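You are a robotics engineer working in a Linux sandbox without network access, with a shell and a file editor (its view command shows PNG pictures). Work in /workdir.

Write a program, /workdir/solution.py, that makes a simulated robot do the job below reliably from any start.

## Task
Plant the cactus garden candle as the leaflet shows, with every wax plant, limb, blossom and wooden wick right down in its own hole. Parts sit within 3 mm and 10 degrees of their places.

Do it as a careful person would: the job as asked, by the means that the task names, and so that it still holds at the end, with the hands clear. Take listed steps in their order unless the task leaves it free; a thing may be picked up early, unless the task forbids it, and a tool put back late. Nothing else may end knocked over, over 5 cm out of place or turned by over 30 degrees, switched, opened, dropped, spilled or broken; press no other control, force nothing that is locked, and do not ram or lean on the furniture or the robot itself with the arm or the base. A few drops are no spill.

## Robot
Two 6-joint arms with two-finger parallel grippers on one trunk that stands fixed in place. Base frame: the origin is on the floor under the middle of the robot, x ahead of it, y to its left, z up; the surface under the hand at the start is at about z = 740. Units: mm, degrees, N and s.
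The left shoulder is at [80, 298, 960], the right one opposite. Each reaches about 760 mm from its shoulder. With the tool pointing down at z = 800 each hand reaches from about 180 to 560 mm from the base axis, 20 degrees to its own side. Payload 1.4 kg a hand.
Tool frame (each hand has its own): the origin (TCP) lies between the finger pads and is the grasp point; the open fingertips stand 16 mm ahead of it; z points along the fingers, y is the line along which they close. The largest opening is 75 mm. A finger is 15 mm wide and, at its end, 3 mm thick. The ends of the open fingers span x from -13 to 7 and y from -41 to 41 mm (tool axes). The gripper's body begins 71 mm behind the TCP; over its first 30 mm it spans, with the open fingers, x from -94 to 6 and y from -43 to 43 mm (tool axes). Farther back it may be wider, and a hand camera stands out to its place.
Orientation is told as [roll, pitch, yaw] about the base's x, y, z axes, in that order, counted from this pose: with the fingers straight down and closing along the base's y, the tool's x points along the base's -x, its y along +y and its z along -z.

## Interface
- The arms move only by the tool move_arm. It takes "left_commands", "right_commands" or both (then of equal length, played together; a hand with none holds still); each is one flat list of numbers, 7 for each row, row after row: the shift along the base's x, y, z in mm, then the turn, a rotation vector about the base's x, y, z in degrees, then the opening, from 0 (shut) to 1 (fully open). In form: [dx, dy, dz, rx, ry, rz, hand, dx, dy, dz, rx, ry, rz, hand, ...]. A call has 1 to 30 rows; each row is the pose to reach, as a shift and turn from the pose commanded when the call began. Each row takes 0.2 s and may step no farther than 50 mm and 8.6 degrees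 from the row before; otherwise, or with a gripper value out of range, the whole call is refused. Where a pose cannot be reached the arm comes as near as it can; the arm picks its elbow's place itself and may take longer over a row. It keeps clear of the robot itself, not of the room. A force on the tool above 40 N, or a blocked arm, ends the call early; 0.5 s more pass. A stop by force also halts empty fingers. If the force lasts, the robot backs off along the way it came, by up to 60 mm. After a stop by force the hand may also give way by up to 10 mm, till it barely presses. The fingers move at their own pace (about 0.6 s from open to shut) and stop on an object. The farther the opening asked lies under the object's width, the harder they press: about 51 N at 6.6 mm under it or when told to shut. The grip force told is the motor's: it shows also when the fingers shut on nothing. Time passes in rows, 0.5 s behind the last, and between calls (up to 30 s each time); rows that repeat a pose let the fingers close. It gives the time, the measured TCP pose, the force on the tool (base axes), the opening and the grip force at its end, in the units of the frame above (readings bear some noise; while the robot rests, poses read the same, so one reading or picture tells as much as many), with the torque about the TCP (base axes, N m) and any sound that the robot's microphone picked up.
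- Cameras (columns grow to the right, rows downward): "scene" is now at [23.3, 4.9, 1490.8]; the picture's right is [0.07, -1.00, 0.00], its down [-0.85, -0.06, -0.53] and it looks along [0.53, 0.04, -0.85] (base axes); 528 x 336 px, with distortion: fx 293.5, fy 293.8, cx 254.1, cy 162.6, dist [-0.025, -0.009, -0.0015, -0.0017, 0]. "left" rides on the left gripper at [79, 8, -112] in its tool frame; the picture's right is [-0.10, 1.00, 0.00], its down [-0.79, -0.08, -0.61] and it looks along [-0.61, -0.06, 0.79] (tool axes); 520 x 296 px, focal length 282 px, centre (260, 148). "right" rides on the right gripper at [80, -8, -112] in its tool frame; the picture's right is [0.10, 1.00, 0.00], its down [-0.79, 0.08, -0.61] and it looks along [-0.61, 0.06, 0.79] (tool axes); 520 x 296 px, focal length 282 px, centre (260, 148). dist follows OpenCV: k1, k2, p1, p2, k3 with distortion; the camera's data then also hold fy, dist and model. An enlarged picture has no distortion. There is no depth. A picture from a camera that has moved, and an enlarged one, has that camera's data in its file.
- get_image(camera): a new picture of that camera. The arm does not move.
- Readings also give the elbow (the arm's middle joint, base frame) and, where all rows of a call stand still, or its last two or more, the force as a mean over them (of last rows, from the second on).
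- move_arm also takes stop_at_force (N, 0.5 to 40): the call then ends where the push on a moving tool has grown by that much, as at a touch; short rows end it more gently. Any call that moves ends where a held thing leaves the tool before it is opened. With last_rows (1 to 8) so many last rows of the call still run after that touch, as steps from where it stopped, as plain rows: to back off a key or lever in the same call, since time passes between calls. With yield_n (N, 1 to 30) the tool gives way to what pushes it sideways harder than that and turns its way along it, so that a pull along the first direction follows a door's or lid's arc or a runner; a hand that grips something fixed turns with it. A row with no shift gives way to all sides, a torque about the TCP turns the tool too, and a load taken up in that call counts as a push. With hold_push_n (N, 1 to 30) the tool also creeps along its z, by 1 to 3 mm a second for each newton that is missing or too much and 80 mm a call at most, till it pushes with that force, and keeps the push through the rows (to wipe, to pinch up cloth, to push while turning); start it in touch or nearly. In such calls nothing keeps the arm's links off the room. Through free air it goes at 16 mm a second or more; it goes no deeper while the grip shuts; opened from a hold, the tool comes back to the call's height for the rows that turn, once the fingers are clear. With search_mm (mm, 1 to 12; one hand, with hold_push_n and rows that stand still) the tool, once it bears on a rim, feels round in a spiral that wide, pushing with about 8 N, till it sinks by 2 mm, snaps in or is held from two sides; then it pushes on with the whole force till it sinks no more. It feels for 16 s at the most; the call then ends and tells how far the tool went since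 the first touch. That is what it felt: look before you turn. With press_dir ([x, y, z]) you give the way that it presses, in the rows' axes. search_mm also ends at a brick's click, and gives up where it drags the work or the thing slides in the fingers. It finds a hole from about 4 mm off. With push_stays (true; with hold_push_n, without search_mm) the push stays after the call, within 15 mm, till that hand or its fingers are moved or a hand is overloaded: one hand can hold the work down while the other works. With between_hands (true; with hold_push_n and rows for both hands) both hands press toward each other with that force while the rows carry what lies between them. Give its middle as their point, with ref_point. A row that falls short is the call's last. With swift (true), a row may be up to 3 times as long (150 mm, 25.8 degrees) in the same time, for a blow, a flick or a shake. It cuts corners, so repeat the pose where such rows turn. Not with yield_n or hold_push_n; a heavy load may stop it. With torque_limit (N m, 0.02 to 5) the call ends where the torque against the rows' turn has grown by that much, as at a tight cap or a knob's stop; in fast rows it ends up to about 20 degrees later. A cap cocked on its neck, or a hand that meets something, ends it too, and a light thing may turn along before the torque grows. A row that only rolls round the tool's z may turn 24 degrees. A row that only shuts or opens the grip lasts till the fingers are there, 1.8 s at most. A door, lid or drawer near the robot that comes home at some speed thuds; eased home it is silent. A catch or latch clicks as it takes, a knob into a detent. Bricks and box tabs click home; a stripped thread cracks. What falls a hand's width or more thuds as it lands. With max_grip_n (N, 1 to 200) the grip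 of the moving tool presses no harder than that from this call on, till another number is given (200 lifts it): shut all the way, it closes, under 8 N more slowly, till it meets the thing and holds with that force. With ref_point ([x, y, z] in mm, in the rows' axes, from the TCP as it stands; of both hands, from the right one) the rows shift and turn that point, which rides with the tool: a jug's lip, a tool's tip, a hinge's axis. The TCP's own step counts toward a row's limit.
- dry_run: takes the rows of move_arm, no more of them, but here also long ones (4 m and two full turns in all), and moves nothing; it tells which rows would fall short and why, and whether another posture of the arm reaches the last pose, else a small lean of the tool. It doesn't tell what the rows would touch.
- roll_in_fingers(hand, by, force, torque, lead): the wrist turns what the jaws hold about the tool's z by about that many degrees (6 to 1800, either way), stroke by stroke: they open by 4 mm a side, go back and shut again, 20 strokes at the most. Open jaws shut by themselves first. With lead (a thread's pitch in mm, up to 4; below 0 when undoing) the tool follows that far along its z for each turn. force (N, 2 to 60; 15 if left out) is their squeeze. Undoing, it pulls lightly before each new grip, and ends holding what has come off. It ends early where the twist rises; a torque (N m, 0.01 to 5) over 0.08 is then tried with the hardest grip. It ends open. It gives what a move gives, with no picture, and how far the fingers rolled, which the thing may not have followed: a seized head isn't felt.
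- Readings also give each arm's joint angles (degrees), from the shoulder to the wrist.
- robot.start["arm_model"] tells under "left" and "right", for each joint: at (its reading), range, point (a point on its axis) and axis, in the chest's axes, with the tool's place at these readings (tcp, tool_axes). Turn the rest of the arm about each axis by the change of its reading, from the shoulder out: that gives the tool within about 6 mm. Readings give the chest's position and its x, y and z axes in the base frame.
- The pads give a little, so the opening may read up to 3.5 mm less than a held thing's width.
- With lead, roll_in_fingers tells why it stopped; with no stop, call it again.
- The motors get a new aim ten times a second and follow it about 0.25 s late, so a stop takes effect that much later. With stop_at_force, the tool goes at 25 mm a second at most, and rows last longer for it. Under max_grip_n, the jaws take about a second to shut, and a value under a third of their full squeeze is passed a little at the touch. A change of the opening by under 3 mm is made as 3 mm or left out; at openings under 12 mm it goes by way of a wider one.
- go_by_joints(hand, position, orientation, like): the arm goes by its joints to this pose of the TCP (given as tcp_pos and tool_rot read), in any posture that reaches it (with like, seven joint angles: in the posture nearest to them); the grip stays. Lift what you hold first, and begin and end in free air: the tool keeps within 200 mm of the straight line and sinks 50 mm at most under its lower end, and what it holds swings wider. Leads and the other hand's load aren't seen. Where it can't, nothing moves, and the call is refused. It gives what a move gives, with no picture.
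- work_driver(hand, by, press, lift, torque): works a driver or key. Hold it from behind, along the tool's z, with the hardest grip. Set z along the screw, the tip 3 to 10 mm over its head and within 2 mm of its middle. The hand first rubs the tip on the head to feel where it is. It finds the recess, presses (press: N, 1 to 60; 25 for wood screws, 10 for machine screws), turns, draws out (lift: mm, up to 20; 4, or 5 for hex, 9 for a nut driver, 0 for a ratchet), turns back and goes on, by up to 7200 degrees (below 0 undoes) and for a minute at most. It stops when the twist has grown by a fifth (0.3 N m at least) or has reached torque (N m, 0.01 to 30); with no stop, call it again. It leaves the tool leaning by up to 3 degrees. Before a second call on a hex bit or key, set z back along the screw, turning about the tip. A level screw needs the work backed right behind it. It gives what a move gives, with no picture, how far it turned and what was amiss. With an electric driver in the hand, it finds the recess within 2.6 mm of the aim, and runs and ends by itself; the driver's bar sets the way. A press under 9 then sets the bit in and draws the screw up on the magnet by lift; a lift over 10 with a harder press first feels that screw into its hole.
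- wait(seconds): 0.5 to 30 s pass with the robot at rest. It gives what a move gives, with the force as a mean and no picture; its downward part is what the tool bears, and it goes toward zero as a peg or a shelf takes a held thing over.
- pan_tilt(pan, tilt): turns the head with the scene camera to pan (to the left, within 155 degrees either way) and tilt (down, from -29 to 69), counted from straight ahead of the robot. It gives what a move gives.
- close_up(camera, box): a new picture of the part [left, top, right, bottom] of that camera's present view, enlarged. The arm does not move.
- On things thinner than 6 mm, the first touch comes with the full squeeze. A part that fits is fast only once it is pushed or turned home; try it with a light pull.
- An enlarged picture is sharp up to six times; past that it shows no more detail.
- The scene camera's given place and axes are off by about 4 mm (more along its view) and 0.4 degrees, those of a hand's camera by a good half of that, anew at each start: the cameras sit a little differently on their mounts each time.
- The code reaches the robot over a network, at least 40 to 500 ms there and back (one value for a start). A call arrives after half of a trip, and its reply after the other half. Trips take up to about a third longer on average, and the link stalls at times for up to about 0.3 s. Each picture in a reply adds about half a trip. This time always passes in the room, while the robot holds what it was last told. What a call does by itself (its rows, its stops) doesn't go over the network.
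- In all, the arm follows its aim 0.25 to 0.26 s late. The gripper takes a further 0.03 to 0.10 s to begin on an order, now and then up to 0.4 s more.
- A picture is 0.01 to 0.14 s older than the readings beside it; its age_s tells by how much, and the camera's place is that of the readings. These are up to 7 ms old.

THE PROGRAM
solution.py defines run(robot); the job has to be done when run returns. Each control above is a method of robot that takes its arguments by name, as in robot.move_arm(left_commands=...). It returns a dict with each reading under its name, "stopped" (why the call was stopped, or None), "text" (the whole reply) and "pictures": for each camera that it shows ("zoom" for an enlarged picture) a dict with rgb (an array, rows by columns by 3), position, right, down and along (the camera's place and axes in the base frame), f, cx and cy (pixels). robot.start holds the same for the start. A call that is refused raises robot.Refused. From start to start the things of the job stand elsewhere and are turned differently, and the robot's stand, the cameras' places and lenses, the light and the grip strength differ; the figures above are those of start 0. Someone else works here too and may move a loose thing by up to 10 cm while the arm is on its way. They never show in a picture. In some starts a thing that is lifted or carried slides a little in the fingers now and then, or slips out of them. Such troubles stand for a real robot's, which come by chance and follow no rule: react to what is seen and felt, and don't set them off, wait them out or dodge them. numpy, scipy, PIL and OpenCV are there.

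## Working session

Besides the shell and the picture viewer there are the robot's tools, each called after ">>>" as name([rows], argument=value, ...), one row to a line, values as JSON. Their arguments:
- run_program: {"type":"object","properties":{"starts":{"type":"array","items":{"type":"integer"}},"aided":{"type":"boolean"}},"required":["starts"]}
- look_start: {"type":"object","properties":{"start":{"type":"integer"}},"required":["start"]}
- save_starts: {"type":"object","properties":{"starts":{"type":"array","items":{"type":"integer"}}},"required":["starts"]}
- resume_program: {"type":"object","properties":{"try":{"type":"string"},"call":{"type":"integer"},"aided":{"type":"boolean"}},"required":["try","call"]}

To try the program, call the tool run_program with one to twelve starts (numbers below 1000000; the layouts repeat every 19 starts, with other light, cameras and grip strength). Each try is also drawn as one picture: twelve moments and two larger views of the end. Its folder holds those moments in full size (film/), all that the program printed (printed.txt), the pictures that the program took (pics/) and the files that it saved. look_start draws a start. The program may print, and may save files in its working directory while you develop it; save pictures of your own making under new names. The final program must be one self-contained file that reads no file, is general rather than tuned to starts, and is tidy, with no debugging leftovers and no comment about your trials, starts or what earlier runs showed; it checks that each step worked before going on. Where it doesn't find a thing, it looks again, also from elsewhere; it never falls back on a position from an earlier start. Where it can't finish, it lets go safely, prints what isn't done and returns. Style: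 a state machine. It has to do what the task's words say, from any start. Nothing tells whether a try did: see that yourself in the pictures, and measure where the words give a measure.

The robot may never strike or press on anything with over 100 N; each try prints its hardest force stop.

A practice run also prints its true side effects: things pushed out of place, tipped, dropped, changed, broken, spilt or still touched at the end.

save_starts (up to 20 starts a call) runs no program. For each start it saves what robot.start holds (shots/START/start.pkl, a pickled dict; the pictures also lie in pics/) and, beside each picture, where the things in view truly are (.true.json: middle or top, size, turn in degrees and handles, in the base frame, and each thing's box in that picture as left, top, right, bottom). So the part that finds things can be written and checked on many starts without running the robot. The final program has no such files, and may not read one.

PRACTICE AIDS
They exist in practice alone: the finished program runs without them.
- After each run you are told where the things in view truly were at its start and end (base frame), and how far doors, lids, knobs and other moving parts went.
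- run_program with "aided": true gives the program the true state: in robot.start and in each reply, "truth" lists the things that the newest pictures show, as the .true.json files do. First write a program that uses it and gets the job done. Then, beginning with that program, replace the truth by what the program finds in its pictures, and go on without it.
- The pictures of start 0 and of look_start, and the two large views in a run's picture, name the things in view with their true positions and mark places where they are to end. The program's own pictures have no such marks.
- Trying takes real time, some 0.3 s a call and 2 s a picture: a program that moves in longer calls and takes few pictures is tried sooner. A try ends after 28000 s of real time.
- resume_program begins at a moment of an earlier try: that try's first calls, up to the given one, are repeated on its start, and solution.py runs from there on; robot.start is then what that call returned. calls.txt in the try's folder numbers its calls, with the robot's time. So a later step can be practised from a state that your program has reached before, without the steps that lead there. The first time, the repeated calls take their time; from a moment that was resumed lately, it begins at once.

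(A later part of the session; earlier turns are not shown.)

```bash
cd /workdir && cat src/50_robot.py
```

```text
# ---------------------------------------------------------------- the robot
FRICTION = np.array([0.15, 0.4, 0.3, 0.25, 0.25, 0.2])
# The joints' stiffness in N mm for each square degree.
STIFFNESS = np.array([80, 80, 80, 20, 10, 10]) * 1000 * np.radians(1) ** 2
FULL_OPENING = 75.0
LEVERS = np.array([11, 11, 8, 5, 3.5, 2.5])


class Trouble(Exception):
    """A step did not go as planned."""


class Link:
    """The line to the robot. It keeps the latest readings and the board's place."""

    def __init__(self, robot):
        self.robot, self.readings = robot, dict(robot.start)
        self.tools = {hand: read_pose(self.readings, hand) for hand in SIDE}
        self.base = np.eye(4)
        self.free = np.ones(len(MARKS), bool)

    def call(self, name, **arguments):
        reply = getattr(self.robot, name)(**arguments)
        self.readings.update(reply)
        self.tools.update({hand: read_pose(reply, hand) for hand in SIDE if hand + "_tcp_pos" in reply})
        return reply

    def enlarge(self, camera, wide, middle, zoom):
        half = wide.size / 2 / np.clip(zoom, 1, 6)
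        middle = np.clip(middle, half, wide.size - half)
        box = [float(v) for v in (*(middle - half), *(middle + half))]
        picture = self.call("close_up", camera=camera, box=box)["pictures"]["zoom"]
        return View(picture, wide.pose @ inverse(wide.given) @ given_pose(picture), wide.cast)


class Head:
    """The scene camera."""

    def __init__(self, link):
        self.link = link
        self.calibration = Calibration(self.cameras, [8, 8, 6, 0.8, 0.8, 0.8], [0.2, 0.2, 0.2, 0.01, 0.01, 0.01])
        self.wide = None

    def cameras(self, given, errors):
        T = self.link.base @ given
        return frame(twist(errors)[..., :3, :3] @ T[:3, :3], T[:3, 3] + errors[..., :3])

    def turn(self, pan, tilt):
        self.link.call("pan_tilt", pan=pan, tilt=tilt)
        picture = self.link.call("get_image", camera="scene")["pictures"]["scene"]
        self.wide = View(picture, given_pose(picture))

    def look(self, X, zoom, learn=False):
        self.wide.pose = self.cameras(self.wide.given, self.calibration.errors)
        view = self.link.enlarge("scene", self.wide, self.wide.project(X), zoom)
        if learn:
            self.calibration.learn(view.given, view, self.link.free)
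            view.pose = self.cameras(view.given, self.calibration.errors)
        return view


def tool_of_camera(R, mount, ray, X, distance):
    """Tool frames of the turns R whose camera has X on a ray of its own."""
    return frame(R, X - R @ (mount[:3, 3] + distance * mount[:3, :3] @ ray))


def in_sight(camera, X, share):
    """Whether a place lies within a share of the field of a hand's camera."""
    Y = apply(inverse(camera), X)
    return (np.abs(Y[:2]) < share * Y[2] * np.array([0.92, 0.52])).all()


class Hand:
    """An arm with its gripper and camera. Frames are true ones, joints are as read."""

    def __init__(self, link, name):
        self.link, self.name, self.other = link, name, None
        self.aim, self.opening = self.joints(), FULL_OPENING
        self.part, self.hold, self.width = None, None, 0.0
        self.wide, self.cast, self.slack = None, 0j, 2.0
        self.lag, self.side, self.play = np.zeros(6), np.ones(6), np.zeros(18)
        self.mount = self.given_mount = inverse(link.tools[name]) @ given_pose(link.readings["pictures"][name])
        self.root = frame(p=[60, 300 * SIDE[name], 960])
        self.calibration = Calibration(self.cameras,
                                       [2, 2, 2, 2.5, 2.5, 3, 8, 8, 4, 0.7, 1.2, 1] + [0.3] * 6,
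                                       [0.12, 0.08, 0.1, 0.18, 0.18, 0.12] + [0] * 12)

    def read(self, what):
        return self.link.readings[f"{self.name}_{what}"]

    def joints(self):
        return backward(self.name, self.link.tools[self.name])[0]

    def base(self, errors):
        return self.link.base @ self.root @ twist(errors[..., 6:12]) @ inverse(self.root)

    def errors(self):
        """The arm's lasting errors, and those that the last pictures showed in its present posture."""
        return self.calibration.errors + self.play

    def frames(self, q, errors=None):
        errors = self.errors() if errors is None else errors
        return self.base(errors) @ np.array(links(self.name, q + errors[..., :6]))

    def cameras(self, q, errors=None):
        errors = self.errors() if errors is None else errors
        return self.frames(q, errors)[-1] @ twist(errors[..., 12:]) @ self.mount

    def tool(self):
        return self.frames(self.joints())[-1]

    def body(self):
        frames = self.frames(self.joints())
        return list(zip(LINKS, frames)) + gripper(self.name, frames[-1], self.read("finger_gap"))

    def carry(self):
        """Keeps the pose of a held part up with the tool."""
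        if self.part:
            self.part.pose = self.tool() @ self.hold

    def mend(self, shift, slack):
        """Takes in that the tool truly lies by a shift from where it was thought to be, within a slack."""
        self.play[6:9] += shift @ self.link.base[:3, :3]
        self.slack = min(self.slack, slack)
        self.wide.pose = shifted(self.wide.pose, shift)
        self.carry()

    def in_view(self):
        """The solids of the gripper that its own camera can see."""
        return gripper(self.name, self.tool(), self.read("finger_gap"))[:7]

    def solve(self, T):
        """Joints for true tool frames, and the degrees that they keep from their ends."""
        errors = self.errors()
        q, margin = backward(self.name, inverse(self.base(errors)) @ T)
        q = q - errors[:6]
        return q, np.minimum(margin, np.minimum(q - LOW, HIGH - q).min(-1))

    def room(self, q, terrain, least=0, opening=None, body=None):
        """The tiers of margin that rows of joints keep from the terrain, the arm itself, and a body.

        Left to itself, it takes the gripper as it is, with its load, and the other arm for the body.
        """
        frames, (points, needs) = self.frames(q), gripper_points(self.name, self.opening if opening is None else opening)
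        if opening is None and self.part:
            cloud = PART_CLOUDS[self.part.kind]
            points, needs = np.vstack([points, apply(self.hold, cloud.points)]), np.r_[needs, cloud.needs]
        if body is None:
            body = self.other.body() + (self.other.part.body() if self.other.part not in (None, self.part) else [])
        X, needs = apply(frames[-1], points), np.maximum(needs, np.reshape(least, (-1, 1))) + np.zeros((len(q), 1), int)
        tiers = terrain.room(X, needs)
        clear = tiers > 0
        frames, X, needs = frames[:, clear], X[clear], needs[clear]
        upper, *lower = [apply(T, cloud.points) for T, cloud in zip(frames, LINK_CLOUDS)]
        lower = np.concatenate(lower, axis=1)
        itself = np.minimum(room_from(apply(inverse(frames[0]), X), 5, [(LINKS[0], np.eye(4))]),
                            room_from(X, 5, [(SHOULDER, self.link.base @ self.root)]))
        itself[(np.abs(upper[..., 1]) > WALLS).any(1)] = 0
        tiers[clear] = np.min([tiers[clear], 2 * itself, terrain.room(lower, np.array(5)), room_from(X, needs, body),
                               room_from(np.concatenate([upper, lower], axis=1), 5, body)], axis=0)
        return tiers

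    def route(self, goal, terrain):
        """A short and clear path of joints to the goal that the robot accepts, or None.

        It leads through stations: first a few over and behind its ends, then ever more that are strewn about.
        """
        def cost(a, b):
            length = np.linalg.norm((b - a) * LEVERS)
            q = np.linspace(a, b, int(length / 8) + 2)
            places = self.frames(q)[-1][:, :3, 3]
            from_ends = cdist(places, ends[:, :3, 3])
            tiers = self.room(q, terrain, (from_ends.min(1) / 7).astype(int).clip(0, 4))
            if (tiers[from_ends[:, 0] > 20] == 0).any():
                return np.inf
            return 25 + length + np.array([400, 80, 30, 6, 0])[tiers].sum() + 0.3 * (835 - places[:, 2]).clip(0).sum()

        if self.room(goal[None], terrain)[0] == 0:
            return None
        ends, chance = self.frames(np.array([self.aim, goal]))[-1], np.random.default_rng(0)
        ways = (25 * UP, 55 * UP, 100 * UP, -40 * ends[:, :3, 2], 30 * UP - 80 * ends[:, :3, 2])
        q, margin = self.solve(np.concatenate([shifted(ends, way) for way in ways]))
        stations, known, refusals = np.vstack([self.aim, goal, q[margin > 2]]), {}, 0
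        for count in (0, 150, 500):
            if count:
                spreads = chance.uniform(5, 50, (count, 1)) * [0.8, 0.6, 0.6, 1, 1, 1]
                q = np.clip(self.aim + chance.random((count, 1)).round(1) * (goal - self.aim)
                            + spreads * chance.normal(size=(count, 6)), LOW + 8, HIGH - 8)
                stations = np.vstack([stations, q[self.room(q, terrain, 4) > 1]])
            costs = 25 + cdist(stations * LEVERS, stations * LEVERS)
            far = costs > np.sort(costs, axis=1)[:, :13][:, -1:]
            costs[far & far.T] = np.inf
            for (i, j), value in known.items():
                costs[i, j] = value
            while len(known) < 150 + count and refusals < 8:
                before, path = dijkstra(costs, indices=0, return_predecessors=True)[1], [1]
                while path[0] > 0:
                    path.insert(0, before[path[0]])
                if path[0] < 0:
                    break
                legs = list(zip(path, path[1:]))
                new = [leg for leg in legs if leg not in known]
                if not new and self.accepts(self.rows(stations[path[1:]])):
                    return list(stations[path[1:]])
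                refusals += not new
                leg = (new or [max(legs, key=known.get)])[-1]
                costs[leg] = known[leg] = cost(*stations[list(leg)]) if new else np.inf
        return None

    def commands(self, rows):
        origin, numbers, turn = forward(self.name, self.aim), [], np.zeros(3)
        for T in forward(self.name, np.array(rows)):
            short = np.degrees(rotvec(T[:3, :3] @ origin[:3, :3].T))
            turn = min(short, short - 360 * unit(short + 1e-9), key=lambda v: np.linalg.norm(v - turn))
            numbers += [*(T[:3, 3] - origin[:3, 3]), *turn, self.opening / FULL_OPENING]
        return {self.name + "_commands": [float(v) for v in numbers]}

    def accepts(self, rows):
        try:
            reply = self.link.call("dry_run", **self.commands(rows[::-(len(rows) // 30 + 1)][:30][::-1]))
        except self.link.robot.Refused:
            return False
        return "fall short" not in reply["text"]

    def send(self, rows, **options):
        """Plays rows of joints; raises Trouble if the arm does not get through them."""
        self.wide, self.slack = None, max(self.slack, 1.0)
        for start in range(0, len(rows), 30):
            reply = self.link.call("move_arm", **self.commands(rows[start:start + 30]), **options)
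            self.aim = rows[start:start + 30][-1]
            self.carry()
            if reply["stopped"] or "out of reach" in reply["text"]:
                self.aim, self.lag = self.joints(), np.zeros(6)
                raise Trouble(f"the {self.name} arm did not get through: {reply['stopped'] or 'out of reach'}")

    def rows(self, path, step=44.0):
        """Divides a path of joints into rows that the robot accepts."""
        rows = [self.aim]
        for goal in path:
            count = 1
            while True:
                piece = np.linspace(rows[-1], goal, count + 1)
                frames = forward(self.name, piece)
                if all(d < step and a < 8 for d, a in map(apart, frames, frames[1:])):
                    break
                count += 1 + count // 6
            rows += list(piece[1:])
        return rows[1:]

    def travel(self, path):
        """Follows a path at speed, and eases into its corners and its end."""
        eased = []
        for start, goal in zip([self.aim] + path, path):
            length = max(np.linalg.norm((goal - start) * LEVERS), 1)
            eased += [goal + (start - goal) * rest / length for rest in (24, 7, 0) if rest < length]
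        self.lag, self.play, self.slack = np.zeros(6), np.zeros(18), 2.0
        self.send(self.rows(eased))

    def reach(self, goal, terrain):
        """Goes to some joints if there is a clear way."""
        path = self.route(goal, terrain) if np.abs(goal - self.aim).max() > 0.5 else []
        if path:
            self.travel(path)
        return path is not None

    def glide(self, shift, step=4.0):
        """Shifts the tool along a straight line, each joint led by as much as its friction holds it back."""
        start, count = self.joints(), int(np.linalg.norm(shift) / step) + 1
        line, margins = self.solve(shifted(np.array([self.tool()] * (count + 1)), np.linspace(0, shift, count + 1)))
        line = line[np.minimum.accumulate(margins) > 0]
        if len(line) > 1:
            lag = np.where(np.abs(line[-1] - start) > 0.15, np.sign(line[-1] - start) * FRICTION, self.aim - start)
            self.send(self.rows([(self.aim + start + lag) / 2, *(line + lag)]))

    def creep(self, T, start, fresh=False):
        """Comes to T slowly from the shift `start`, each joint turning one known way, so that its friction repeats.

        It learns from each try, and gives the shift that is left.
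        """
        goal, margin = self.solve(T)
        if margin < 0:
            raise Trouble(f"the {self.name} arm does not reach there")
        back = self.solve(shifted(T, start))[0] - goal
        if fresh:
            self.side = np.sign(np.where(np.abs(back) > 0.12, back, self.joints() - goal + 1e-9))
            self.lag = -self.side * FRICTION
        shares = (1, 1, 0.7, 0.5, 0.35, 0.25, 0.17, 0.1, 0.05, 0)
        self.send(self.rows([goal + self.lag + share * (back + 3 * self.side * FRICTION) for share in shares]))
        self.lag += 0.85 * np.clip(goal - self.joints(), -0.5, 0.5)
        return T[:3, 3] - self.tool()[:3, 3]

    def creep_on(self, T):
        """Goes on from a creep to T, as slowly and with the same lead."""
        count = int(apart(T, self.tool())[0] / 1.2) + 2
        self.send(self.rows(np.linspace(self.aim, self.solve(T)[0] + self.lag, count + 1)[1:]))

    def press(self, T, at, force, sway=0.0):
        """Aims at T and presses down through the place `at`, which circles and turns to and fro by `sway` mm and degrees."""
        share = np.linspace(0, 1, 30 if sway else 5)
        swell, angle = sway * np.sqrt(np.sin(np.pi * share).clip(0)), 2 * np.pi * share
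        turns = axis_turn(2, swell * np.sin(2 * angle))
        circle = swell[:, None] * np.c_[np.cos(3 * angle), np.sin(3 * angle), 0 * angle]
        q = self.solve(T)[0]
        levers = (apply(self.frames(q + np.eye(6))[-1] @ inverse(T), at)[:, 2] - at[2])
        rows = self.solve(frame(turns, at + circle - turns @ at) @ T)[0] - force * levers / STIFFNESS
        self.send(self.rows(rows + np.outer((1 - 5 * share).clip(0, 0.75), self.aim - rows[0])))

    def grip(self, opening, **options):
        if opening != self.opening:
            self.opening = float(opening)
            self.send([self.aim], **options)

    def look(self):
        """A wide picture. The holes that it shows correct the places of the camera and the tool."""
        for _ in range(4):
            picture, before = self.link.call("get_image", camera=self.name)["pictures"][self.name], self.link.tools[self.name]
            self.link.tools[self.name] = given_pose(picture) @ inverse(self.given_mount)
            if apart(before, self.link.tools[self.name])[0] < 1:
                break
        q = self.joints()
        self.wide = View(picture, self.cameras(q), self.cast)
        errors, marks = self.calibration.learn(q, self.wide, self.link.free)
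        if marks:
            self.play, self.slack = errors - self.calibration.errors, 0.4
        self.wide.pose = self.cameras(q)
        self.carry()

    def zoom(self, X, radius):
        zoom = self.wide.size[1] / 2 / (radius * self.wide.scale(X))
        view = self.link.enlarge(self.name, self.wide, self.wide.project(X), zoom)
        view.hand, view.slack = self, self.slack * max(np.linalg.norm(X - view.eye) / 300, 1)
        return view

    def find_fingers(self, views):
        """Learns where the camera truly sits, from what stays dark in like views before several grounds."""
        tool, gap = self.tool(), self.read("finger_gap")
        view, body = views[-1], gripper(self.name, np.eye(4), gap)
        tips = [Solid(apply(pose, solid.corners)) for solid, pose in (body[0], body[3])]
        near = silhouette(view, [(solid, tool) for solid in tips], 5)
        rest = silhouette(view, [(solid, tool @ pose) for solid, pose in body[1:3] + body[4:]], 2)
        grey = cv2.GaussianBlur(np.max([view.rgb.max(2) for view in views], axis=0), (0, 0), 0.6)
        dark = grey < cv2.threshold(grey[near], 0, 1, cv2.THRESH_OTSU)[0]
        view.slack = 0.01
        fit = Fit(tips, [Sight(view, dark & near, ~dark, rest)], tool, tool, [3, 3, 3, 0.05, 0.05, 0.05], 4)
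        if fit.clash < 0.03:
            self.mount = inverse(fit.pose) @ tool @ self.mount

    def lookouts(self, X, distances):
        """Joints from which the camera faces X, with the camera's frames."""
        heading, lean, roll = np.meshgrid(np.arange(-135, 136, 15), np.arange(-12, 100, 11), (-80, -40, 0, 40, 80))
        R = tool_turn(heading.ravel(), lean.ravel(), roll.ravel())
        tools = np.concatenate([tool_of_camera(R, self.mount, unit(np.array([0, down, 1])), X, distance)
                                for down in (0, -0.3) for distance in distances])
        q, margin = self.solve(tools)
        good = (margin > 10) & (np.abs(q[:, 4]) < 70) & (tools[:, 2, 3] > TABLE + 50)
        return q[good], tools[good] @ self.mount

    def marks_in_view(self, cameras):
        Y = apply(inverse(cameras), MARKS[self.link.free])
        steep = (cameras[:, None, 2, 3] - MARKS[self.link.free, 2]) > 0.28 * np.linalg.norm(Y, axis=-1)
        return (steep & (np.abs(Y[..., :2]) < Y[..., 2:] * [0.88, 0.5]).all(-1) & (Y[..., 2] < 520)
                & ((Y[..., 1] < -0.1 * Y[..., 2]) | (np.abs(Y[..., 0]) < 0.2 * Y[..., 2]))).sum(1)
```

```bash
cd /workdir && cat src/60_room.py
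```

```text
# ----------------------------------------------------------------- the room
KIT = [("large barrel", "green"), ("trunk", "green"), ("large pad", "lime"), ("small barrel", "teal"),
       ("wick", "brown"), ("wick", "brown"), ("leafy rosette", "purple"), ("plump rosette", "green"),
       ("rose", "red"), ("plump rosette", "blue"), ("pale rosette", "white"), ("blossom", "pink"),
       ("blossom", "yellow"), ("blossom", "orange"), ("arm", "green"), ("arm", "green"),
       ("small pad", "lime"), ("small pad", "lime")]
PARKING = {name: np.array([25.0 * side, -45, 120, 70, 0, 0]) for name, side in SIDE.items()}
PEDESTAL = [block((-300, 158), (-480, 480), (0, 895)), block((-300, 80), (-90, 90), (0, 1600))]
LOOSE_HEIGHT = block((-280, 260), (-WALLS, WALLS), (TABLE, 850))


class Part:
    def __init__(self, kind, colour):
        self.kind, self.colour = kind, colour
        self.pose, self.merit, self.views = None, 0.0, []

    def __str__(self):
        return f"{self.colour} {self.kind}"

    def body(self):
        return [(solid, self.pose) for solid in SOLIDS[self.kind]]

    def points(self):
        return apply(self.pose, PART_CLOUDS[self.kind].points)

    def middle(self):
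        return apply(self.pose, MIDDLES[self.kind])


class Room:
    """The robot, the parts, and the ways to see where they are."""

    def __init__(self, robot):
        self.link = Link(robot)
        self.head = Head(self.link)
        self.hands = left, right = [Hand(self.link, name) for name in SIDE]
        left.other, right.other = right, left
        self.parts = [Part(*entry) for entry in KIT]
        self.leaflet, self.wary, self.terrains = [], True, {}

    def lying(self):
        """The parts that have a known place and are in no hand."""
        return [part for part in self.parts if part.pose is not None and all(hand.part is not part for hand in self.hands)]

    def robot(self):
        return [piece for hand in self.hands for piece in hand.body()]

    def terrain(self, without=None):
        """All that is in the way. While the robot is wary, parts may stand anywhere."""
        parts = [part for part in self.lying() if part is not without]
        body = self.leaflet + [(solid, self.link.base) for solid in PEDESTAL] + [(LOOSE_HEIGHT, np.eye(4))] * self.wary
        key = (len(body), *(part.pose.tobytes() for part in parts))
        if key not in self.terrains:
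            heights = raise_ground(GROUND, [piece for part in parts for piece in part.body()])
            self.terrains = dict(list(self.terrains.items())[-1:]) | {key: Terrain(heights, body)}
        return self.terrains[key]

    def go(self, hand, q):
        """Moves an arm clear of all else; the other arm makes way if it has to."""
        for makes_way in (False, True):
            if makes_way and not hand.other.part:
                hand.other.reach(PARKING[hand.other.name], self.terrain())
            if hand.reach(q, self.terrain()):
                return
        raise Trouble(f"the {hand.name} arm has no clear way")

    def park(self):
        for hand in sorted(self.hands, key=lambda hand: -hand.tool()[2, 3]):
            self.go(hand, PARKING[hand.name])
            hand.grip(FULL_OPENING)

    def find_board(self):
        """Finds the board and the leaflet with the scene camera."""
        for pan, tilt, zoom in ((0, 52, 2.6), (0, 52, 2.0), (4, 48, 2.3), (-4, 56, 3.0)):
            self.link.base = np.eye(4)
            self.head.turn(pan, tilt)
            view = self.head.look(np.array([560, -20, WAX]), zoom)
            board = find_trough(view.ground(dark_spots(view.rgb, 11)[:, :2], WAX))
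            if board is None:
                continue
            self.link.base = inverse(board)
            views = [self.head.look(np.array([-50, y, STAND_TOP]), 4, learn=True) for y in (0, -260, 260)]
            self.head.wide.cast = colour_cast(views)
            leaflet = find_leaflet(self.head.look(np.array([200, 0, 860]), 2.2))
            if leaflet is not None:
                self.leaflet = [(solid, leaflet) for solid in LEAFLET]
                return
        raise Trouble("the trough and its leaflet are not in sight")

    def calibrate(self, hand):
        """Shows the holes to a hand's camera from postures that differ as much as can be."""
        side, terrain = SIDE[hand.name], self.terrain()
        q, cameras = map(np.concatenate, zip(*(hand.lookouts(np.array([-30, side * y, WAX]), (230, 300))
                                               for y in (0, 120, 240))))
        marks = hand.marks_in_view(cameras)
        good = np.flatnonzero((marks > 6) & (hand.frames(q)[-1][:, 2, 3] > 885))
        good = good[hand.room(q[good], terrain, least=5) == TIERS]
        q, cameras, marks = q[good], cameras[good], marks[good]
        steepest = (marks - 25 * cameras[:, 2, 2] - np.abs(q[:, 4:]).sum(1) / 10).argmax()
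        chosen, fingers = [steepest], []
        for _ in range(9):
            chosen.append((cdist(q * [2, 1, 1, 1, 1, 0.6], q[chosen] * [2, 1, 1, 1, 1, 0.6]).min(1) + marks).argmax())
        while chosen:
            if not hand.reach(q[chosen.pop(0)], terrain):
                continue
            chosen.sort(key=lambda k: np.abs(q[k] - hand.aim).max())
            hand.look()
            if len(fingers) < 4:
                fingers.append(hand.zoom(hand.tool()[:3, 3], 32))
                if len(fingers) == 4:
                    hand.find_fingers(fingers)
        if len(hand.calibration.sightings) < 6:
            raise Trouble(f"the {hand.name} camera does not find the holes")
        hand.cast = colour_cast([sighting[1] for sighting in hand.calibration.sightings])

    def visible(self, points, eye, body, without=None):
        return 1 - hidden(points, eye, self.terrain(without).heights, body + self.leaflet).mean()

    def face(self, hand, points, eyes, slope, part):
        """Brings a free hand's camera to where it sees the points well, and otherwise than other eyes do."""
        X = points.mean(0)
        q, cameras = hand.lookouts(X, (210, 270, 350, 470))
        q, cameras = np.vstack([hand.aim, q]), np.concatenate([[hand.cameras(hand.aim)], cameras])
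        ways, distances = unit(cameras[:, :3, 3] - X), np.linalg.norm(cameras[:, :3, 3] - X, axis=1)
        slopes = np.degrees(np.arcsin(ways[:, 2])).clip(1)
        worth = (0.25 * np.minimum(hand.marks_in_view(cameras), 4) - (np.log(slopes / slope) / 0.33) ** 2
                 - distances / 170 - np.linalg.norm((q - hand.aim) * LEVERS, axis=1) / 700)
        for eye in eyes:
            worth -= 4 * (ways @ unit(eye - X)) ** 4
        worth[0] += 0.7 if in_sight(cameras[0], X, 0.72) and distances[0] > 190 else -100
        other, found = hand.other.body() + (part.body()[1:] if part else []), []
        for batch in np.array_split(np.argsort(-worth)[:1500], 15):
            for k in batch[hand.room(q[batch], self.terrain(), least=5) >= 3][:25]:
                own = gripper(hand.name, cameras[k] @ inverse(hand.mount), hand.opening)[:6]
                found.append((worth[k] - 7 * (1 - self.visible(points, cameras[k, :3, 3], own + other, part)), k))
            if found and max(found)[0] > worth[batch].min(initial=np.inf):
                break
        for _, k in sorted(found, reverse=True)[:4]:
            if hand.reach(q[k], self.terrain()):
                break

    def observe(self, points, part=None, movers=(), slope=42, focus=None, before=()):
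        """Enlarged views of some points from the cameras that see them.

        The movers first find new sides from which they see the points, or at least a focus among them.
        """
        points = points[::1 + len(points) // 40]
        X = points.mean(0)
        radius = np.linalg.norm(points - X, axis=1).max() + 16
        eyes = [hand.cameras(hand.aim)[:3, 3] for hand in self.hands if hand not in movers] + [view.eye for view in before]
        for hand in sorted(movers, key=lambda hand: -SIDE[hand.name] * X[1]):
            self.face(hand, points if focus is None else focus, eyes, slope, part)
            eyes.append(hand.cameras(hand.aim)[:3, 3])
        views = []
        for hand in movers if before else self.hands:
            if hand.wide is None and in_sight(hand.cameras(hand.aim), X, 0.95):
                hand.look()
            if (hand.wide and hand.wide.shows(X, 10)
                    and self.visible(points, hand.wide.eye, hand.in_view() + hand.other.body(), part) > 0.25):
                views.append(hand.zoom(X, radius))
        if all(view.hand for view in before) and self.visible(points, self.head.wide.eye, self.robot(), part) > 0.4:
            views.append(self.head.look(X, 6))
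        for view in views:
            view.robot = self.robot()
        return views

    def sight(self, view, colour, X, part=None, leeway=0.15):
        """What a view tells of a part near X, apart from the robot and the other things."""
        inside, outside = segment(view, colour, view.scale(X), leeway)
        dark = view.rgb.max(2) < min(0.5 * np.percentile(view.rgb.max(2), 97), 110)
        robot = silhouette(view, view.robot, 2) | silhouette(view, view.robot, 9) & dark
        leaflet = silhouette(view, self.leaflet, 3)
        others = [other for other in self.parts if other is not part and other.pose is not None]

        def covers(test, grow):
            return silhouette(view, [piece for other in others if test(other) for piece in other.body()], grow)

        def behind(other):
            return np.linalg.norm(other.middle() - view.eye) > np.linalg.norm(X - view.eye) + 8

        like, ahead = covers(lambda other: alike(colour, other.colour), 1.8), covers(lambda other: other.colour == "white", 1.8)
        if self.leaflet and (apply(inverse(self.leaflet[0][1]), np.array([X, view.eye]))[:, 2] * [-1, 1] > 0).all():
            ahead |= leaflet
        if colour == "white":
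            inside &= ~robot
        elif part and part.pose is not None:
            foreign = (off_colour(view.chroma, colour) > view.nearest + 0.3) & (view.rgb.max(2) > 28) & ~inside
            outside |= foreign & covers(behind, 1) & ~covers(lambda other: not behind(other), 2) & ~like
        return Sight(view, inside & ~like & ~ahead, outside & ~robot & ~ahead, leaflet | morph(like, cv2.MORPH_DILATE, 2))

    def refit(self, part, views, shift, turn, reach=5, about=None, pegs=False):
        """Fits a part near its known pose, and mends the places of the views and their hands by what the fit shows."""
        sights = [self.sight(view, part.colour, part.middle(), part) for view in views]
        for k, view in enumerate(views):
            if part.colour == "white" and abs(unit(view.eye - part.middle()) @ part.pose[:3, 2]) < 0.4 and view.hand and view.hand.part is not part:
                sights[k] = Sight(view, *np.zeros((2, *view.size[::-1]), bool))
            sights[k].peg = find_peg(view, part.kind, part.pose) if pegs else None
        if part.colour == "white" and all(sight.peg is None for sight in sights):
            turn = turn / 4
        fit = fit_part(part.kind, sights, part.pose, shift, turn, reach, about) if views else None
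        if not fit or fit.agree < 0.04 + 2.5 * fit.clash + 0.5 * fit.spill:
            return False
        for view, miss, slack in zip(views, fit.shifts, fit.slacks):
            view.mend(miss, slack)
        part.pose = fit.pose
        for hand in self.hands:
            if hand.part is part:
                hand.hold = inverse(hand.tool()) @ fit.pose
        return True

    def missing(self, colour=None):
        return [part for part in self.parts if part.pose is None and colour in (None, part.colour)]

    def tiles(self, places, zoom):
        views, robot = [self.head.look(np.array([x, y, STAND_TOP]), zoom) for x, y in places], self.robot()
        for view in views:
            view.robot = robot
        return views

    def sweep(self, slope):
        """Wide views of the whole table from the hands' cameras."""
        views = []
        for y in (420, 220, 20, -20, -220, -420):
            hand = self.hands[y < 0]
            for x in (-160, 110):
                self.face(hand, np.array([x, y, WAX + 5]) + 30 * CROSS * [1, 1, 0], [], slope, None)
                hand.look()
                hand.wide.robot = self.robot()
                views.append(hand.wide)
            if y in (20, -420):
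                self.go(hand, PARKING[hand.name])
        return views

    def patches(self, view, colour):
        """Areas, places and radii of the patches of a colour on the table that no known thing accounts for."""
        scale = view.scale(view.ground(view.size / 2, STAND_TOP))
        known = [piece for part in self.parts if part.pose is not None for piece in part.body()]
        mask = segment(view, colour, scale, 0)[0] & ~silhouette(view, self.leaflet + view.robot + known, 3)
        mask = morph(mask, cv2.MORPH_OPEN, (8 if colour == "white" else 1.5) * scale)
        _, _, stats, centres = cv2.connectedComponentsWithStats(mask.astype(np.uint8))
        high, low = (view.ground(centres[1:], z + 12) for z in (WAX, BOARD))
        X = np.where(ground_at(high)[:, None] >= WAX, high, low)
        sizes = stats[1:] / view.scale(X)[:, None]
        areas, radii = sizes[:, 4] / view.scale(X), sizes[:, 2:4].max(1) / 2
        good = (areas > 30) & (radii < 110) & (np.abs(X[:, :2] - [-10, 0]) < [265, WALLS - 10]).all(1)
        return list(zip(areas[good], X[good], radii[good].clip(18)))

    def search(self, part, views, X, radius):
        """The best fit of a part within a radius of X, or None."""
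        sights, near = [self.sight(view, part.colour, X, part) for view in views], turned((-radius, radius), (radius, radius))
        blobs = [sight.inside & silhouette(sight.view, [(near, frame(p=X))]) & ~silhouette(sight.view, self.leaflet, 3)
                 for sight in sights]
        areas = np.array([blob.sum() / view.scale(X) ** 2 for blob, view in zip(blobs, views)])
        starts = [pose for k in np.argsort(-areas)[:2] if areas[k] > 0.02 * SIZES[part.kind] ** 2
                  for pose in guesses(part.kind, sights[k], blobs[k], 3 if SYMMETRY[part.kind] > 1 else 6)]
        return search_part(part.kind, sights, starts) if starts else None

    def identify(self, colour, X, radius):
        """Looks closely at a patch of colour and takes it for the missing part that suits it best, if one does."""
        views, parts = [], {str(part): part for part in self.missing() if alike(part.colour, colour)}.values()
        for slope in (42, 65):
            views += self.observe(X + radius * CROSS * [1, 1, 0.4], None, self.hands, slope, before=views)
            fits = [(part, self.search(part, views, X, radius + 6)) for part in parts] if views else []
            fits = [(part, fit) for part, fit in fits if fit and fit.merit > (0.22 if part.colour == colour else 0.7)]
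            part, fit = max(fits, key=lambda entry: (entry[1].merit - 0.15) * SIZES[entry[0].kind], default=(None, None))
            if len(views) > 1 and (fit.merit > 0.7 if fit else len(views) > 2):
                break
        if fit:
            part.pose, part.merit, part.views = fit.pose, fit.merit, views
        return bool(fit)

    def pursue(self, colour, views):
        """Follows up the patches of a colour in some views until no part of that colour is missing."""
        vain = []
        while self.missing(colour) and len(vain) < 4:
            leads = [patch for view in views for patch in self.patches(view, colour)]
            leads = [lead[1:] for lead in sorted(leads, key=lambda lead: -lead[0])]
            if colour == "brown":
                leads = [(apply(seat, 10 * UP), 20) for seat in SEATS["wick"][2:] if self.vacant(seat[:3, 3])] + leads
            leads = [(X, radius) for X, radius in leads if all(np.linalg.norm(X - seen) > 20 for seen in vain)]
            if not leads:
                return
            if not self.identify(colour, *leads[0]):
                vain.append(leads[0][0])

    def survey(self):
        """Finds the parts whose places are not known: with the scene camera first, then with the hands' cameras."""
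        sought = self.missing()
        for slope in (None, 75, 45):
            if self.missing():
                self.park()
                self.wary = True
                views = self.sweep(slope) if slope else self.tiles([(x, y) for x in (-150, 110) for y in (465, 155, -155, -465)], 3.6)
                for colour in ("green", "teal", "lime", "purple", "red", "blue", "pink", "yellow", "orange", "white", "brown"):
                    self.pursue(colour, views)
                self.wary = False
        for part in sorted(sought, key=lambda part: -part.merit):
            if part.pose is not None and part.merit < 0.75:
                fit = self.search(part, part.views, part.middle(), SIZES[part.kind] / 2)
                if fit and fit.merit > part.merit:
                    part.pose, part.merit = fit.pose, fit.merit
            part.views = []
        self.link.free = np.array([self.vacant(mark) for mark in MARKS])

    def vacant(self, hole):
        return all(np.linalg.norm(part.pose[:3, 3] - hole) > 6 for part in self.lying())

    def fits(self, part, seat):
        """Whether a part can be lowered into a seat without meeting another."""
        points = PART_CLOUDS[part.kind].points
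        X = apply(shifted(seat, 3 * UP), points[points[:, 2] >= 0])
        return self.terrain(part).room(X[None], np.array(0))[0] > 0

    def audit(self):
        """Forgets the places of the parts that the scene camera shows to be elsewhere."""
        for view in self.tiles([(-60, y) for y in (340, 0, -340)], 2.8):
            for part in self.lying():
                if part.colour not in ("white", "brown") and view.shows(part.middle(), 25):
                    core = morph(silhouette(view, part.body()), cv2.MORPH_ERODE, 2)
                    sight = self.sight(view, part.colour, part.middle(), part)
                    if (core & sight.outside).sum() > 0.45 * core.sum() and not hidden(part.middle()[None], view.eye)[0]:
                        part.pose = None
```

```bash
cd /workdir && cat src/65_grasps.py src/70_plan.py src/75_goals.py
```

```text
# ------------------------------------------------------------------- grasps
def pinch(z, width, flaw=0.0, yaw=90, tilt=0, x=0.0):
    """A place on a part where the fingers can close: its middle, its line, its width, and what speaks against it."""
    return np.array([x, 0, z]), (axis_turn(2, yaw) @ axis_turn(1, tilt))[:, 0], width, flaw


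PEG_PINCH = pinch(-4.5, 6, 1.5)
PINCHES = {
    "large barrel": [pinch(15.5, 49.5, abs(tilt) / 15, tilt=tilt) for tilt in (0, -20, 20, -40, 40)] + [PEG_PINCH],
    "small barrel": [pinch(11.5, 37.2, abs(tilt) / 15, tilt=tilt) for tilt in (0, -20, 20, -40, 40)] + [PEG_PINCH],
    "trunk": ([pinch(z, 25.4, abs(z - 45) / 30, yaw) for z in (7, 12, 28, 42, 51, 56, 63, 71) for yaw in range(0, 180, 30)]
              + [pinch(z, 53.2, 0.8, 0, x=x) for x, z in ((-14, 21), (14, 49))]
              + [pinch(z, 17, 2, yaw, x=x) for x, z in ((-32, 34), (32, 46)) for yaw in range(0, 180, 45)]),
    "large pad": [pinch(z, 14) for z in (18, 31, 44)] + [pinch(z, 48, 0.6, 0) for z in (30, 42)],
    "small pad": ([pinch(z, 10.4, abs(z - 17) / 12, x=0.31 * z) for z in (10, 17, 25)]
                  + [pinch(z, 24, 0.8, 0, 15, 0.31 * z) for z in (15, 20)]),
    "wick": [pinch(z, width, flaw, yaw) for z in (6, 12, 18) for width, flaw, yaw in ((2, 0, 90), (12, 0.8, 0))],
    "arm": [pinch(z, 17, abs(z - 14) / 15) for z in (6, 13, 19)] + [PEG_PINCH],
    "blossom": [pinch(4.5, 22.5), PEG_PINCH],
    "leafy rosette": [pinch(7.5, 31), PEG_PINCH],
    "pale rosette": [pinch(7.5, 31), PEG_PINCH],
    "plump rosette": [pinch(6.5, 31), PEG_PINCH],
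    "rose": [pinch(9.5, 31), PEG_PINCH],
}
# Where a pinch may lie on the finger pads, as x and z of the tool, and what speaks against it.
BITES = [(-1, 7, 0.0), (0, 10, 0.4), (1.5, 11.5, 1.1), (2.5, 12.5, 2.2)]
TAKING, LEAVING, LEAST_OPENING = 7.0, 3.5, 13.0
STANDOFF, LIFT = 38.0, 32.0
CRAMP = np.array([np.inf, 2.5, 1.2, 0.5, 0.0])


def opened(width, more):
    return np.clip(width + more, LEAST_OPENING, FULL_OPENING)


def backed(tools, distance):
    return shifted(tools, -distance * tools[..., :3, 2])


def spins_of(kind):
    return SPINS[36 if SYMMETRY[kind] == 36 else 1]


class Grasps:
    """Frames of the tool in a part's frame, each with the width between the fingers and a cost."""

    def __init__(self, tools, widths, costs):
        self.tools, self.widths, self.costs = np.array(tools), np.array(widths, float), np.array(costs, float)

    def __len__(self):
        return len(self.costs)

    def dearer(self, more):
        """Those that are still possible with some more cost."""
        costs = self.costs + more
        return Grasps(*(values[np.isfinite(costs)] for values in (self.tools, self.widths, costs)))


@cache
def grasps_of(kind):
    """All grasps of a kind of part, apart from the turns of a round one about its axis."""
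    found, body = [], [(solid, np.eye(4)) for solid in SOLIDS[kind]]
    for middle, line, width, flaw in PINCHES[kind]:
        for y in (line,) if SYMMETRY[kind] == 36 else (line, -line):
            z = unit(y * y[2] - UP)
            turns = np.column_stack([np.cross(y, z), y, z]) @ axis_turn(1, np.arange(0, 360, 7.5))
            found += [(frame(R, middle - R @ [x, 0, depth]), width, flaw + risk)
                      for R in turns for x, depth, risk in BITES[:2 if SIZES[kind] > 70 else None]]
    grasps = Grasps(*zip(*found))
    clear = np.ones(len(grasps), bool)
    for more, distance in ((3, 0), (TAKING, 8), (TAKING, 16), (TAKING, 26)):
        points, _ = gripper_points("left", grasps.widths + more)
        clear &= room_from(apply(backed(grasps.tools, distance), points), 0, body) > 0
    return grasps.dearer(np.where(clear, 0, np.inf))


# ----------------------------------------------------------------- planning
BY_SEAT, BY_HANDOVER = 3.5, 4.5


def strain(q, margin):
    """The cost of postures that come near the ends of the joints."""
    bend = np.abs(q[..., 4])
    return np.where((margin > 3) & (bend < 78), (14 - margin).clip(0) / 5 + (bend - 55).clip(0) / 15, np.inf)


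@dataclass(eq=False)
class Way:
    """How a part gets on from a grasp: into a hole, or at the joints `meeting` into a grasp of the other hand."""
    cost: float = np.inf
    hand: Hand = None
    grasp: np.ndarray = None
    width: float = 0.0
    target: np.ndarray = None
    meeting: np.ndarray = None
    next_grasp: np.ndarray = None
    next_width: float = 0.0


class Planner:
    """Finds the cheapest way of one part to one of some poses, each of which has a cost of its own.

    After failures the costs of the grasps are shuffled, so that other ones get their turn.
    """

    def __init__(self, room, part, goals, failures):
        self.room, self.part, self.goals = room, part, goals
        self.terrain, self.spins, grasps = room.terrain(part), spins_of(part.kind), grasps_of(part.kind)
        self.grasps = grasps.dearer(3.0 * failures * np.random.default_rng(failures).random(len(grasps)) ** 0.5)

    def access(self, hand, pose, grasps, more):
        """The cost of each grasp on the part at a pose, with the way in and out, and the part's best spin for it."""
        poses = pose @ self.spins
        tools, openings = poses @ grasps.tools[:, None], opened(grasps.widths, more)
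        costs = strain(*hand.solve(tools))
        g, s = np.nonzero(np.isfinite(costs))
        for rows in np.array_split(np.arange(len(g)), len(g) // 1500 + 1):
            points, needs = gripper_points(hand.name, openings[g[rows]])
            costs[g[rows], s[rows]] += CRAMP[self.terrain.room(apply(tools[g[rows], s[rows]], points), needs)]
        costs += 0.004 * np.abs(hand.solve(tools)[0][..., 4:]).sum(-1)
        costs[np.argsort(np.argsort(costs, axis=1), axis=1) > 2] = np.inf
        for distance, rise in ((STANDOFF, 0), (0, LIFT), (0, 0), (14, 0), (0, 12)):
            g, s = np.nonzero(np.isfinite(costs))
            q, margin = hand.solve(shifted(backed(tools[g, s], distance), rise * UP))
            tiers = hand.room(q, self.terrain, 0, openings[g], [])
            costs[g, s] += 0.15 * (strain(q, margin) + CRAMP[tiers])
        return costs.min(1), poses[costs.argmin(1)]

    def placing(self, hand, grasps, targets):
        """The cost of putting the part down from each grasp, and the pose to put it in."""
        best, poses = np.full(len(grasps), np.inf), np.zeros((len(grasps), 4, 4))
        for target, extra in targets:
            costs, spun = self.access(hand, shifted(target, 1.5 * UP), grasps, LEAVING)
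            better = costs + extra < best
            best[better], poses[better] = costs[better] + extra, shifted(spun[better], -1.5 * UP)
        return best, poses

    def picking(self, hand, pose, grasps):
        """The grasps that can take the part from a pose, turned as they have to be."""
        costs, spun = self.access(hand, pose, grasps, TAKING)
        return Grasps(inverse(pose) @ spun @ grasps.tools, grasps.widths, grasps.costs).dearer(costs)

    def finishing(self, hand, targets):
        return self.grasps.dearer(self.placing(hand, self.grasps, targets)[0])

    def stopovers(self):
        """Seats from which the part can be taken to its goal, with the cost of that."""
        last = {hand: self.finishing(hand, self.goals) for hand in self.room.hands}
        barred = [goal for goal, _ in self.goals] + [self.part.pose] * (self.part in self.room.lying())
        seats = [seat for seat in SEATS[self.part.kind] if seat[2, 3] < WAX and self.room.fits(self.part, seat)
                 and not any(same_place(self.part.kind, seat, pose, 6, 30) for pose in barred)]
        seats.sort(key=lambda seat: max(apart(seat, self.room.link.base @ hand.root)[0] for hand in last))
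        costs = [min(self.picking(hand, seat, grasps).costs.min(initial=np.inf) for hand, grasps in last.items())
                 for seat in seats[:6]]
        return [(seat, cost + BY_SEAT) for seat, cost in zip(seats, costs) if cost < np.inf]

    def direct(self, hand, held, targets):
        costs, poses = self.placing(hand, held, targets)
        if not np.isfinite(costs).any():
            return Way()
        k = (costs + held.costs).argmin()
        return Way(costs[k] + held.costs[k], hand, held.tools[k], held.widths[k], poses[k])

    def pairs(self, giver, held, taken):
        """Pairs of grasps that leave each other room, cheapest first: their cost, their numbers, and the second one as spun."""
        chance = np.random.default_rng(0)
        i, j = (np.argsort(grasps.costs + chance.random(len(grasps)))[:600] for grasps in (held, taken))
        axes = self.spins[:, :3, :3] @ taken.tools[j, None, :3, 2:3]
        cos = np.einsum("ia,jsa->ijs", held.tools[i, :3, 2], axes[..., 0])
        rank = (held.costs[i, None, None] + taken.costs[j, None] + 3 * chance.random(cos.shape, np.float32)
                + np.where(cos < 0.55, 2 * cos.clip(0), np.inf))
        a, b, s = np.unravel_index(np.argsort(rank, axis=None)[:min(6000, np.isfinite(rank).sum())], rank.shape)
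        i, j, spun = i[a], j[b], self.spins[s] @ taken.tools[j[b]]
        tiers = np.full(len(i), TIERS)
        for one, two in ((0, TAKING), (TAKING, 0)):
            sides = [(giver.name, held.tools[i], held.widths[i] + one), (giver.other.name, spun, taken.widths[j] + two)]
            for (name, tools, openings), (other, frames, gap) in (sides, sides[::-1]):
                for rows in np.array_split(np.flatnonzero(tiers), 6):
                    points, needs = gripper_points(name, openings[rows])
                    X = apply(inverse(frames[rows]) @ tools[rows], points)
                    tiers[rows] = np.minimum(tiers[rows], room_from_gripper(X, np.maximum(needs, 2), other, gap[rows]))
        costs = held.costs[i] + taken.costs[j] + 1.3 * CRAMP[tiers]
        return [(costs[k], i[k], j[k], spun[k]) for k in np.argsort(costs) if tiers[k]]

    def postures(self, hand):
        """Joints and tool frames with which a hand can offer a part in front of the trough."""
        turns = tool_turn(*(grid.ravel() for grid in np.meshgrid(
            np.arange(-150, 151, 15), np.arange(5, 111, 13), np.arange(-180, 180, 20))))
        places = apply(self.room.link.base, [(x, y, z) for x, z in ((370, 930), (430, 850), (470, 900)) for y in (-70, 0, 70)])
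        tools = frame(turns[:, None], places).reshape(-1, 4, 4)
        q, margin = hand.solve(tools)
        costs = np.where(margin > 8, strain(q, margin), np.inf)
        good = np.isfinite(costs)
        costs = costs[good] - 0.2 * np.minimum(hand.marks_in_view(tools[good] @ hand.mount), 3)
        return q[good], tools[good], costs

    def meeting(self, giver, postures, grasp, width, next_grasp, next_width):
        """The cost and the giver's joints of the best posture for a handover."""
        q, tools, costs = postures
        taker, poses = giver.other, tools @ inverse(grasp)
        (at, margin), (before, spare) = (taker.solve(backed(poses @ next_grasp, distance)) for distance in (0, STANDOFF))
        away, rest = giver.solve(backed(tools, STANDOFF))
        costs = costs + strain(at, margin - 4) + 0.3 * strain(before, spare - 2) + 0.3 * strain(away, rest)
        best = np.argsort(costs)[:min(120, np.isfinite(costs).sum())]
        for hand, joints, gap in ((giver, q, width), (taker, at, next_width), (taker, before, next_width), (giver, away, width)):
            best = best[hand.room(joints[best], self.terrain, 5, opened(gap, TAKING), []) > 1]
        best = best[self.terrain.room(apply(poses[best], PART_CLOUDS[self.part.kind].points), 5) > 2]
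        costs[best] -= 0.3 * np.minimum(taker.marks_in_view(taker.cameras(before[best])), 3)
        for k in best[np.argsort(costs[best])][:8]:
            if all(hand.room(joints[k:k + 1], self.terrain, 5, gap, list(zip(LINKS, hand.other.frames(others[k]))))[0] > 1
                   for hand, joints, others, gap in ((taker, at, q, next_width), (giver, q, at, width))):
                return costs[k] + 1.5, q[k]
        return np.inf, None

    def handovers(self, giver, held, taken, count):
        """The cheapest ways to pass the part from some grasps of a hand to some of the other one."""
        if not len(held) or not len(taken):
            return []
        ways, postures, tried = [], self.postures(giver), []
        for cost, i, j, spun in self.pairs(giver, held, taken):
            offset = inverse(held.tools[i]) @ spun
            key = np.r_[offset[:3, :3].ravel(), held.tools[i, 2, :3] * (count > 10)]
            if tried and np.linalg.norm(tried - key, axis=1).min() < 0.25:
                continue
            tried.append(key)
            more, q = self.meeting(giver, postures, held.tools[i], held.widths[i], spun, taken.widths[j])
            if q is not None:
                ways.append(Way(cost + more + BY_HANDOVER, giver, held.tools[i], held.widths[i], None, q, spun, taken.widths[j]))
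            if len(ways) == count or len(tried) == 150:
                break
        return ways

    def best(self, sources):
        """The cheapest way from some grasps of each hand, trying the roundabout ones only if they can pay."""
        def cheapest(ways):
            return min(ways, key=lambda way: way.cost, default=Way())

        sources = {hand: held for hand, held in sources.items() if len(held)}
        least = min((held.costs.min() for held in sources.values()), default=np.inf)
        way, targets = cheapest(self.direct(hand, held, self.goals) for hand, held in sources.items()), self.goals
        if way.cost > least + BY_SEAT + 2:
            targets = self.goals + self.stopovers()
            way = cheapest([way] + [self.direct(hand, held, targets[len(self.goals):]) for hand, held in sources.items()])
        if way.cost > least + BY_HANDOVER + 4:
            way = cheapest([way] + [found for hand, held in sources.items()
                                    for found in self.handovers(hand, held, self.finishing(hand.other, targets), 6)])
        if way.cost > least + 2 * BY_HANDOVER + 6:
            for hand, held in sources.items():
                back = self.handovers(hand.other, self.grasps, self.finishing(hand, targets), 40)
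                between = Grasps([w.grasp for w in back], [w.width for w in back], [w.cost for w in back])
                way = cheapest([way] + self.handovers(hand, held, between, 6))
        return way

    def from_rest(self):
        return self.best({hand: self.picking(hand, self.part.pose, self.grasps) for hand in self.room.hands})

    def from_hand(self, hand, planned):
        """The way on from the grasp as it is seen, or else as it was planned, if that is much the same."""
        near = same_place(self.part.kind, hand.hold, inverse(planned), 4, 8)
        grasps = Grasps([inverse(hand.hold), planned], [hand.width] * 2, [0, 3 if near else np.inf])
        return self.best({hand: grasps.dearer(0)})


# ------------------------------------------------------------------ the job
@dataclass(eq=False)
class Goal:
    """A hole that the leaflet shows a part in: in the trough, or on the part of another goal."""
    step: int
    name: str
    place: np.ndarray
    carrier: object = None
    part: Part = None
    failures: int = 0

    def ready(self):
        return not self.carrier or self.carrier.part is not None

    def poses(self, kind):
        """The pose that the leaflet shows and, at a cost, one that looks the same."""
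        pose = self.carrier.part.pose @ self.place if self.carrier else self.place
        return [(pose, 0.0)] + [(pose @ SPINS[2][1], 12.0)] * (SYMMETRY[kind] == 2)

    def holds(self, pose, distance, degrees):
        kind = dict((f"{colour} {kind}", kind) for kind, colour in KIT)[self.name]
        return pose is not None and same_place(kind, pose, self.poses(kind)[0][0], distance, degrees)


def leaflet_goals():
    def in_trough(step, name, hole):
        return Goal(step, name, frame(axis_turn(2, -90), (*TROUGH_HOLES[hole][:2], WAX)))

    def on(carrier, name, x, z, yaw=0):
        return Goal(4, name, frame(axis_turn(2, yaw), (x, 0, z)), carrier)

    barrel, trunk, pad, left_wick, right_wick, small = first = [in_trough(2, name, hole) for name, hole in (
        ("green large barrel", "large barrel"), ("green trunk", "trunk"), ("lime large pad", "large pad"),
        ("brown wick", "left wick"), ("brown wick", "right wick"), ("teal small barrel", "small barrel"))]
    rosettes = [in_trough(3, f"{colour} {kind}", colour + " rosette") for kind, colour in KIT if "rose" in kind]
    return first + rosettes + [on(trunk, "green arm", -32, 41), on(trunk, "green arm", 32, 53),
                               on(pad, "lime small pad", -12.5, 53, 180), on(pad, "lime small pad", 12.5, 53),
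                               on(trunk, "yellow blossom", 0, 87), on(barrel, "pink blossom", 0, 38),
                               on(small, "orange blossom", 0, 28)]
```

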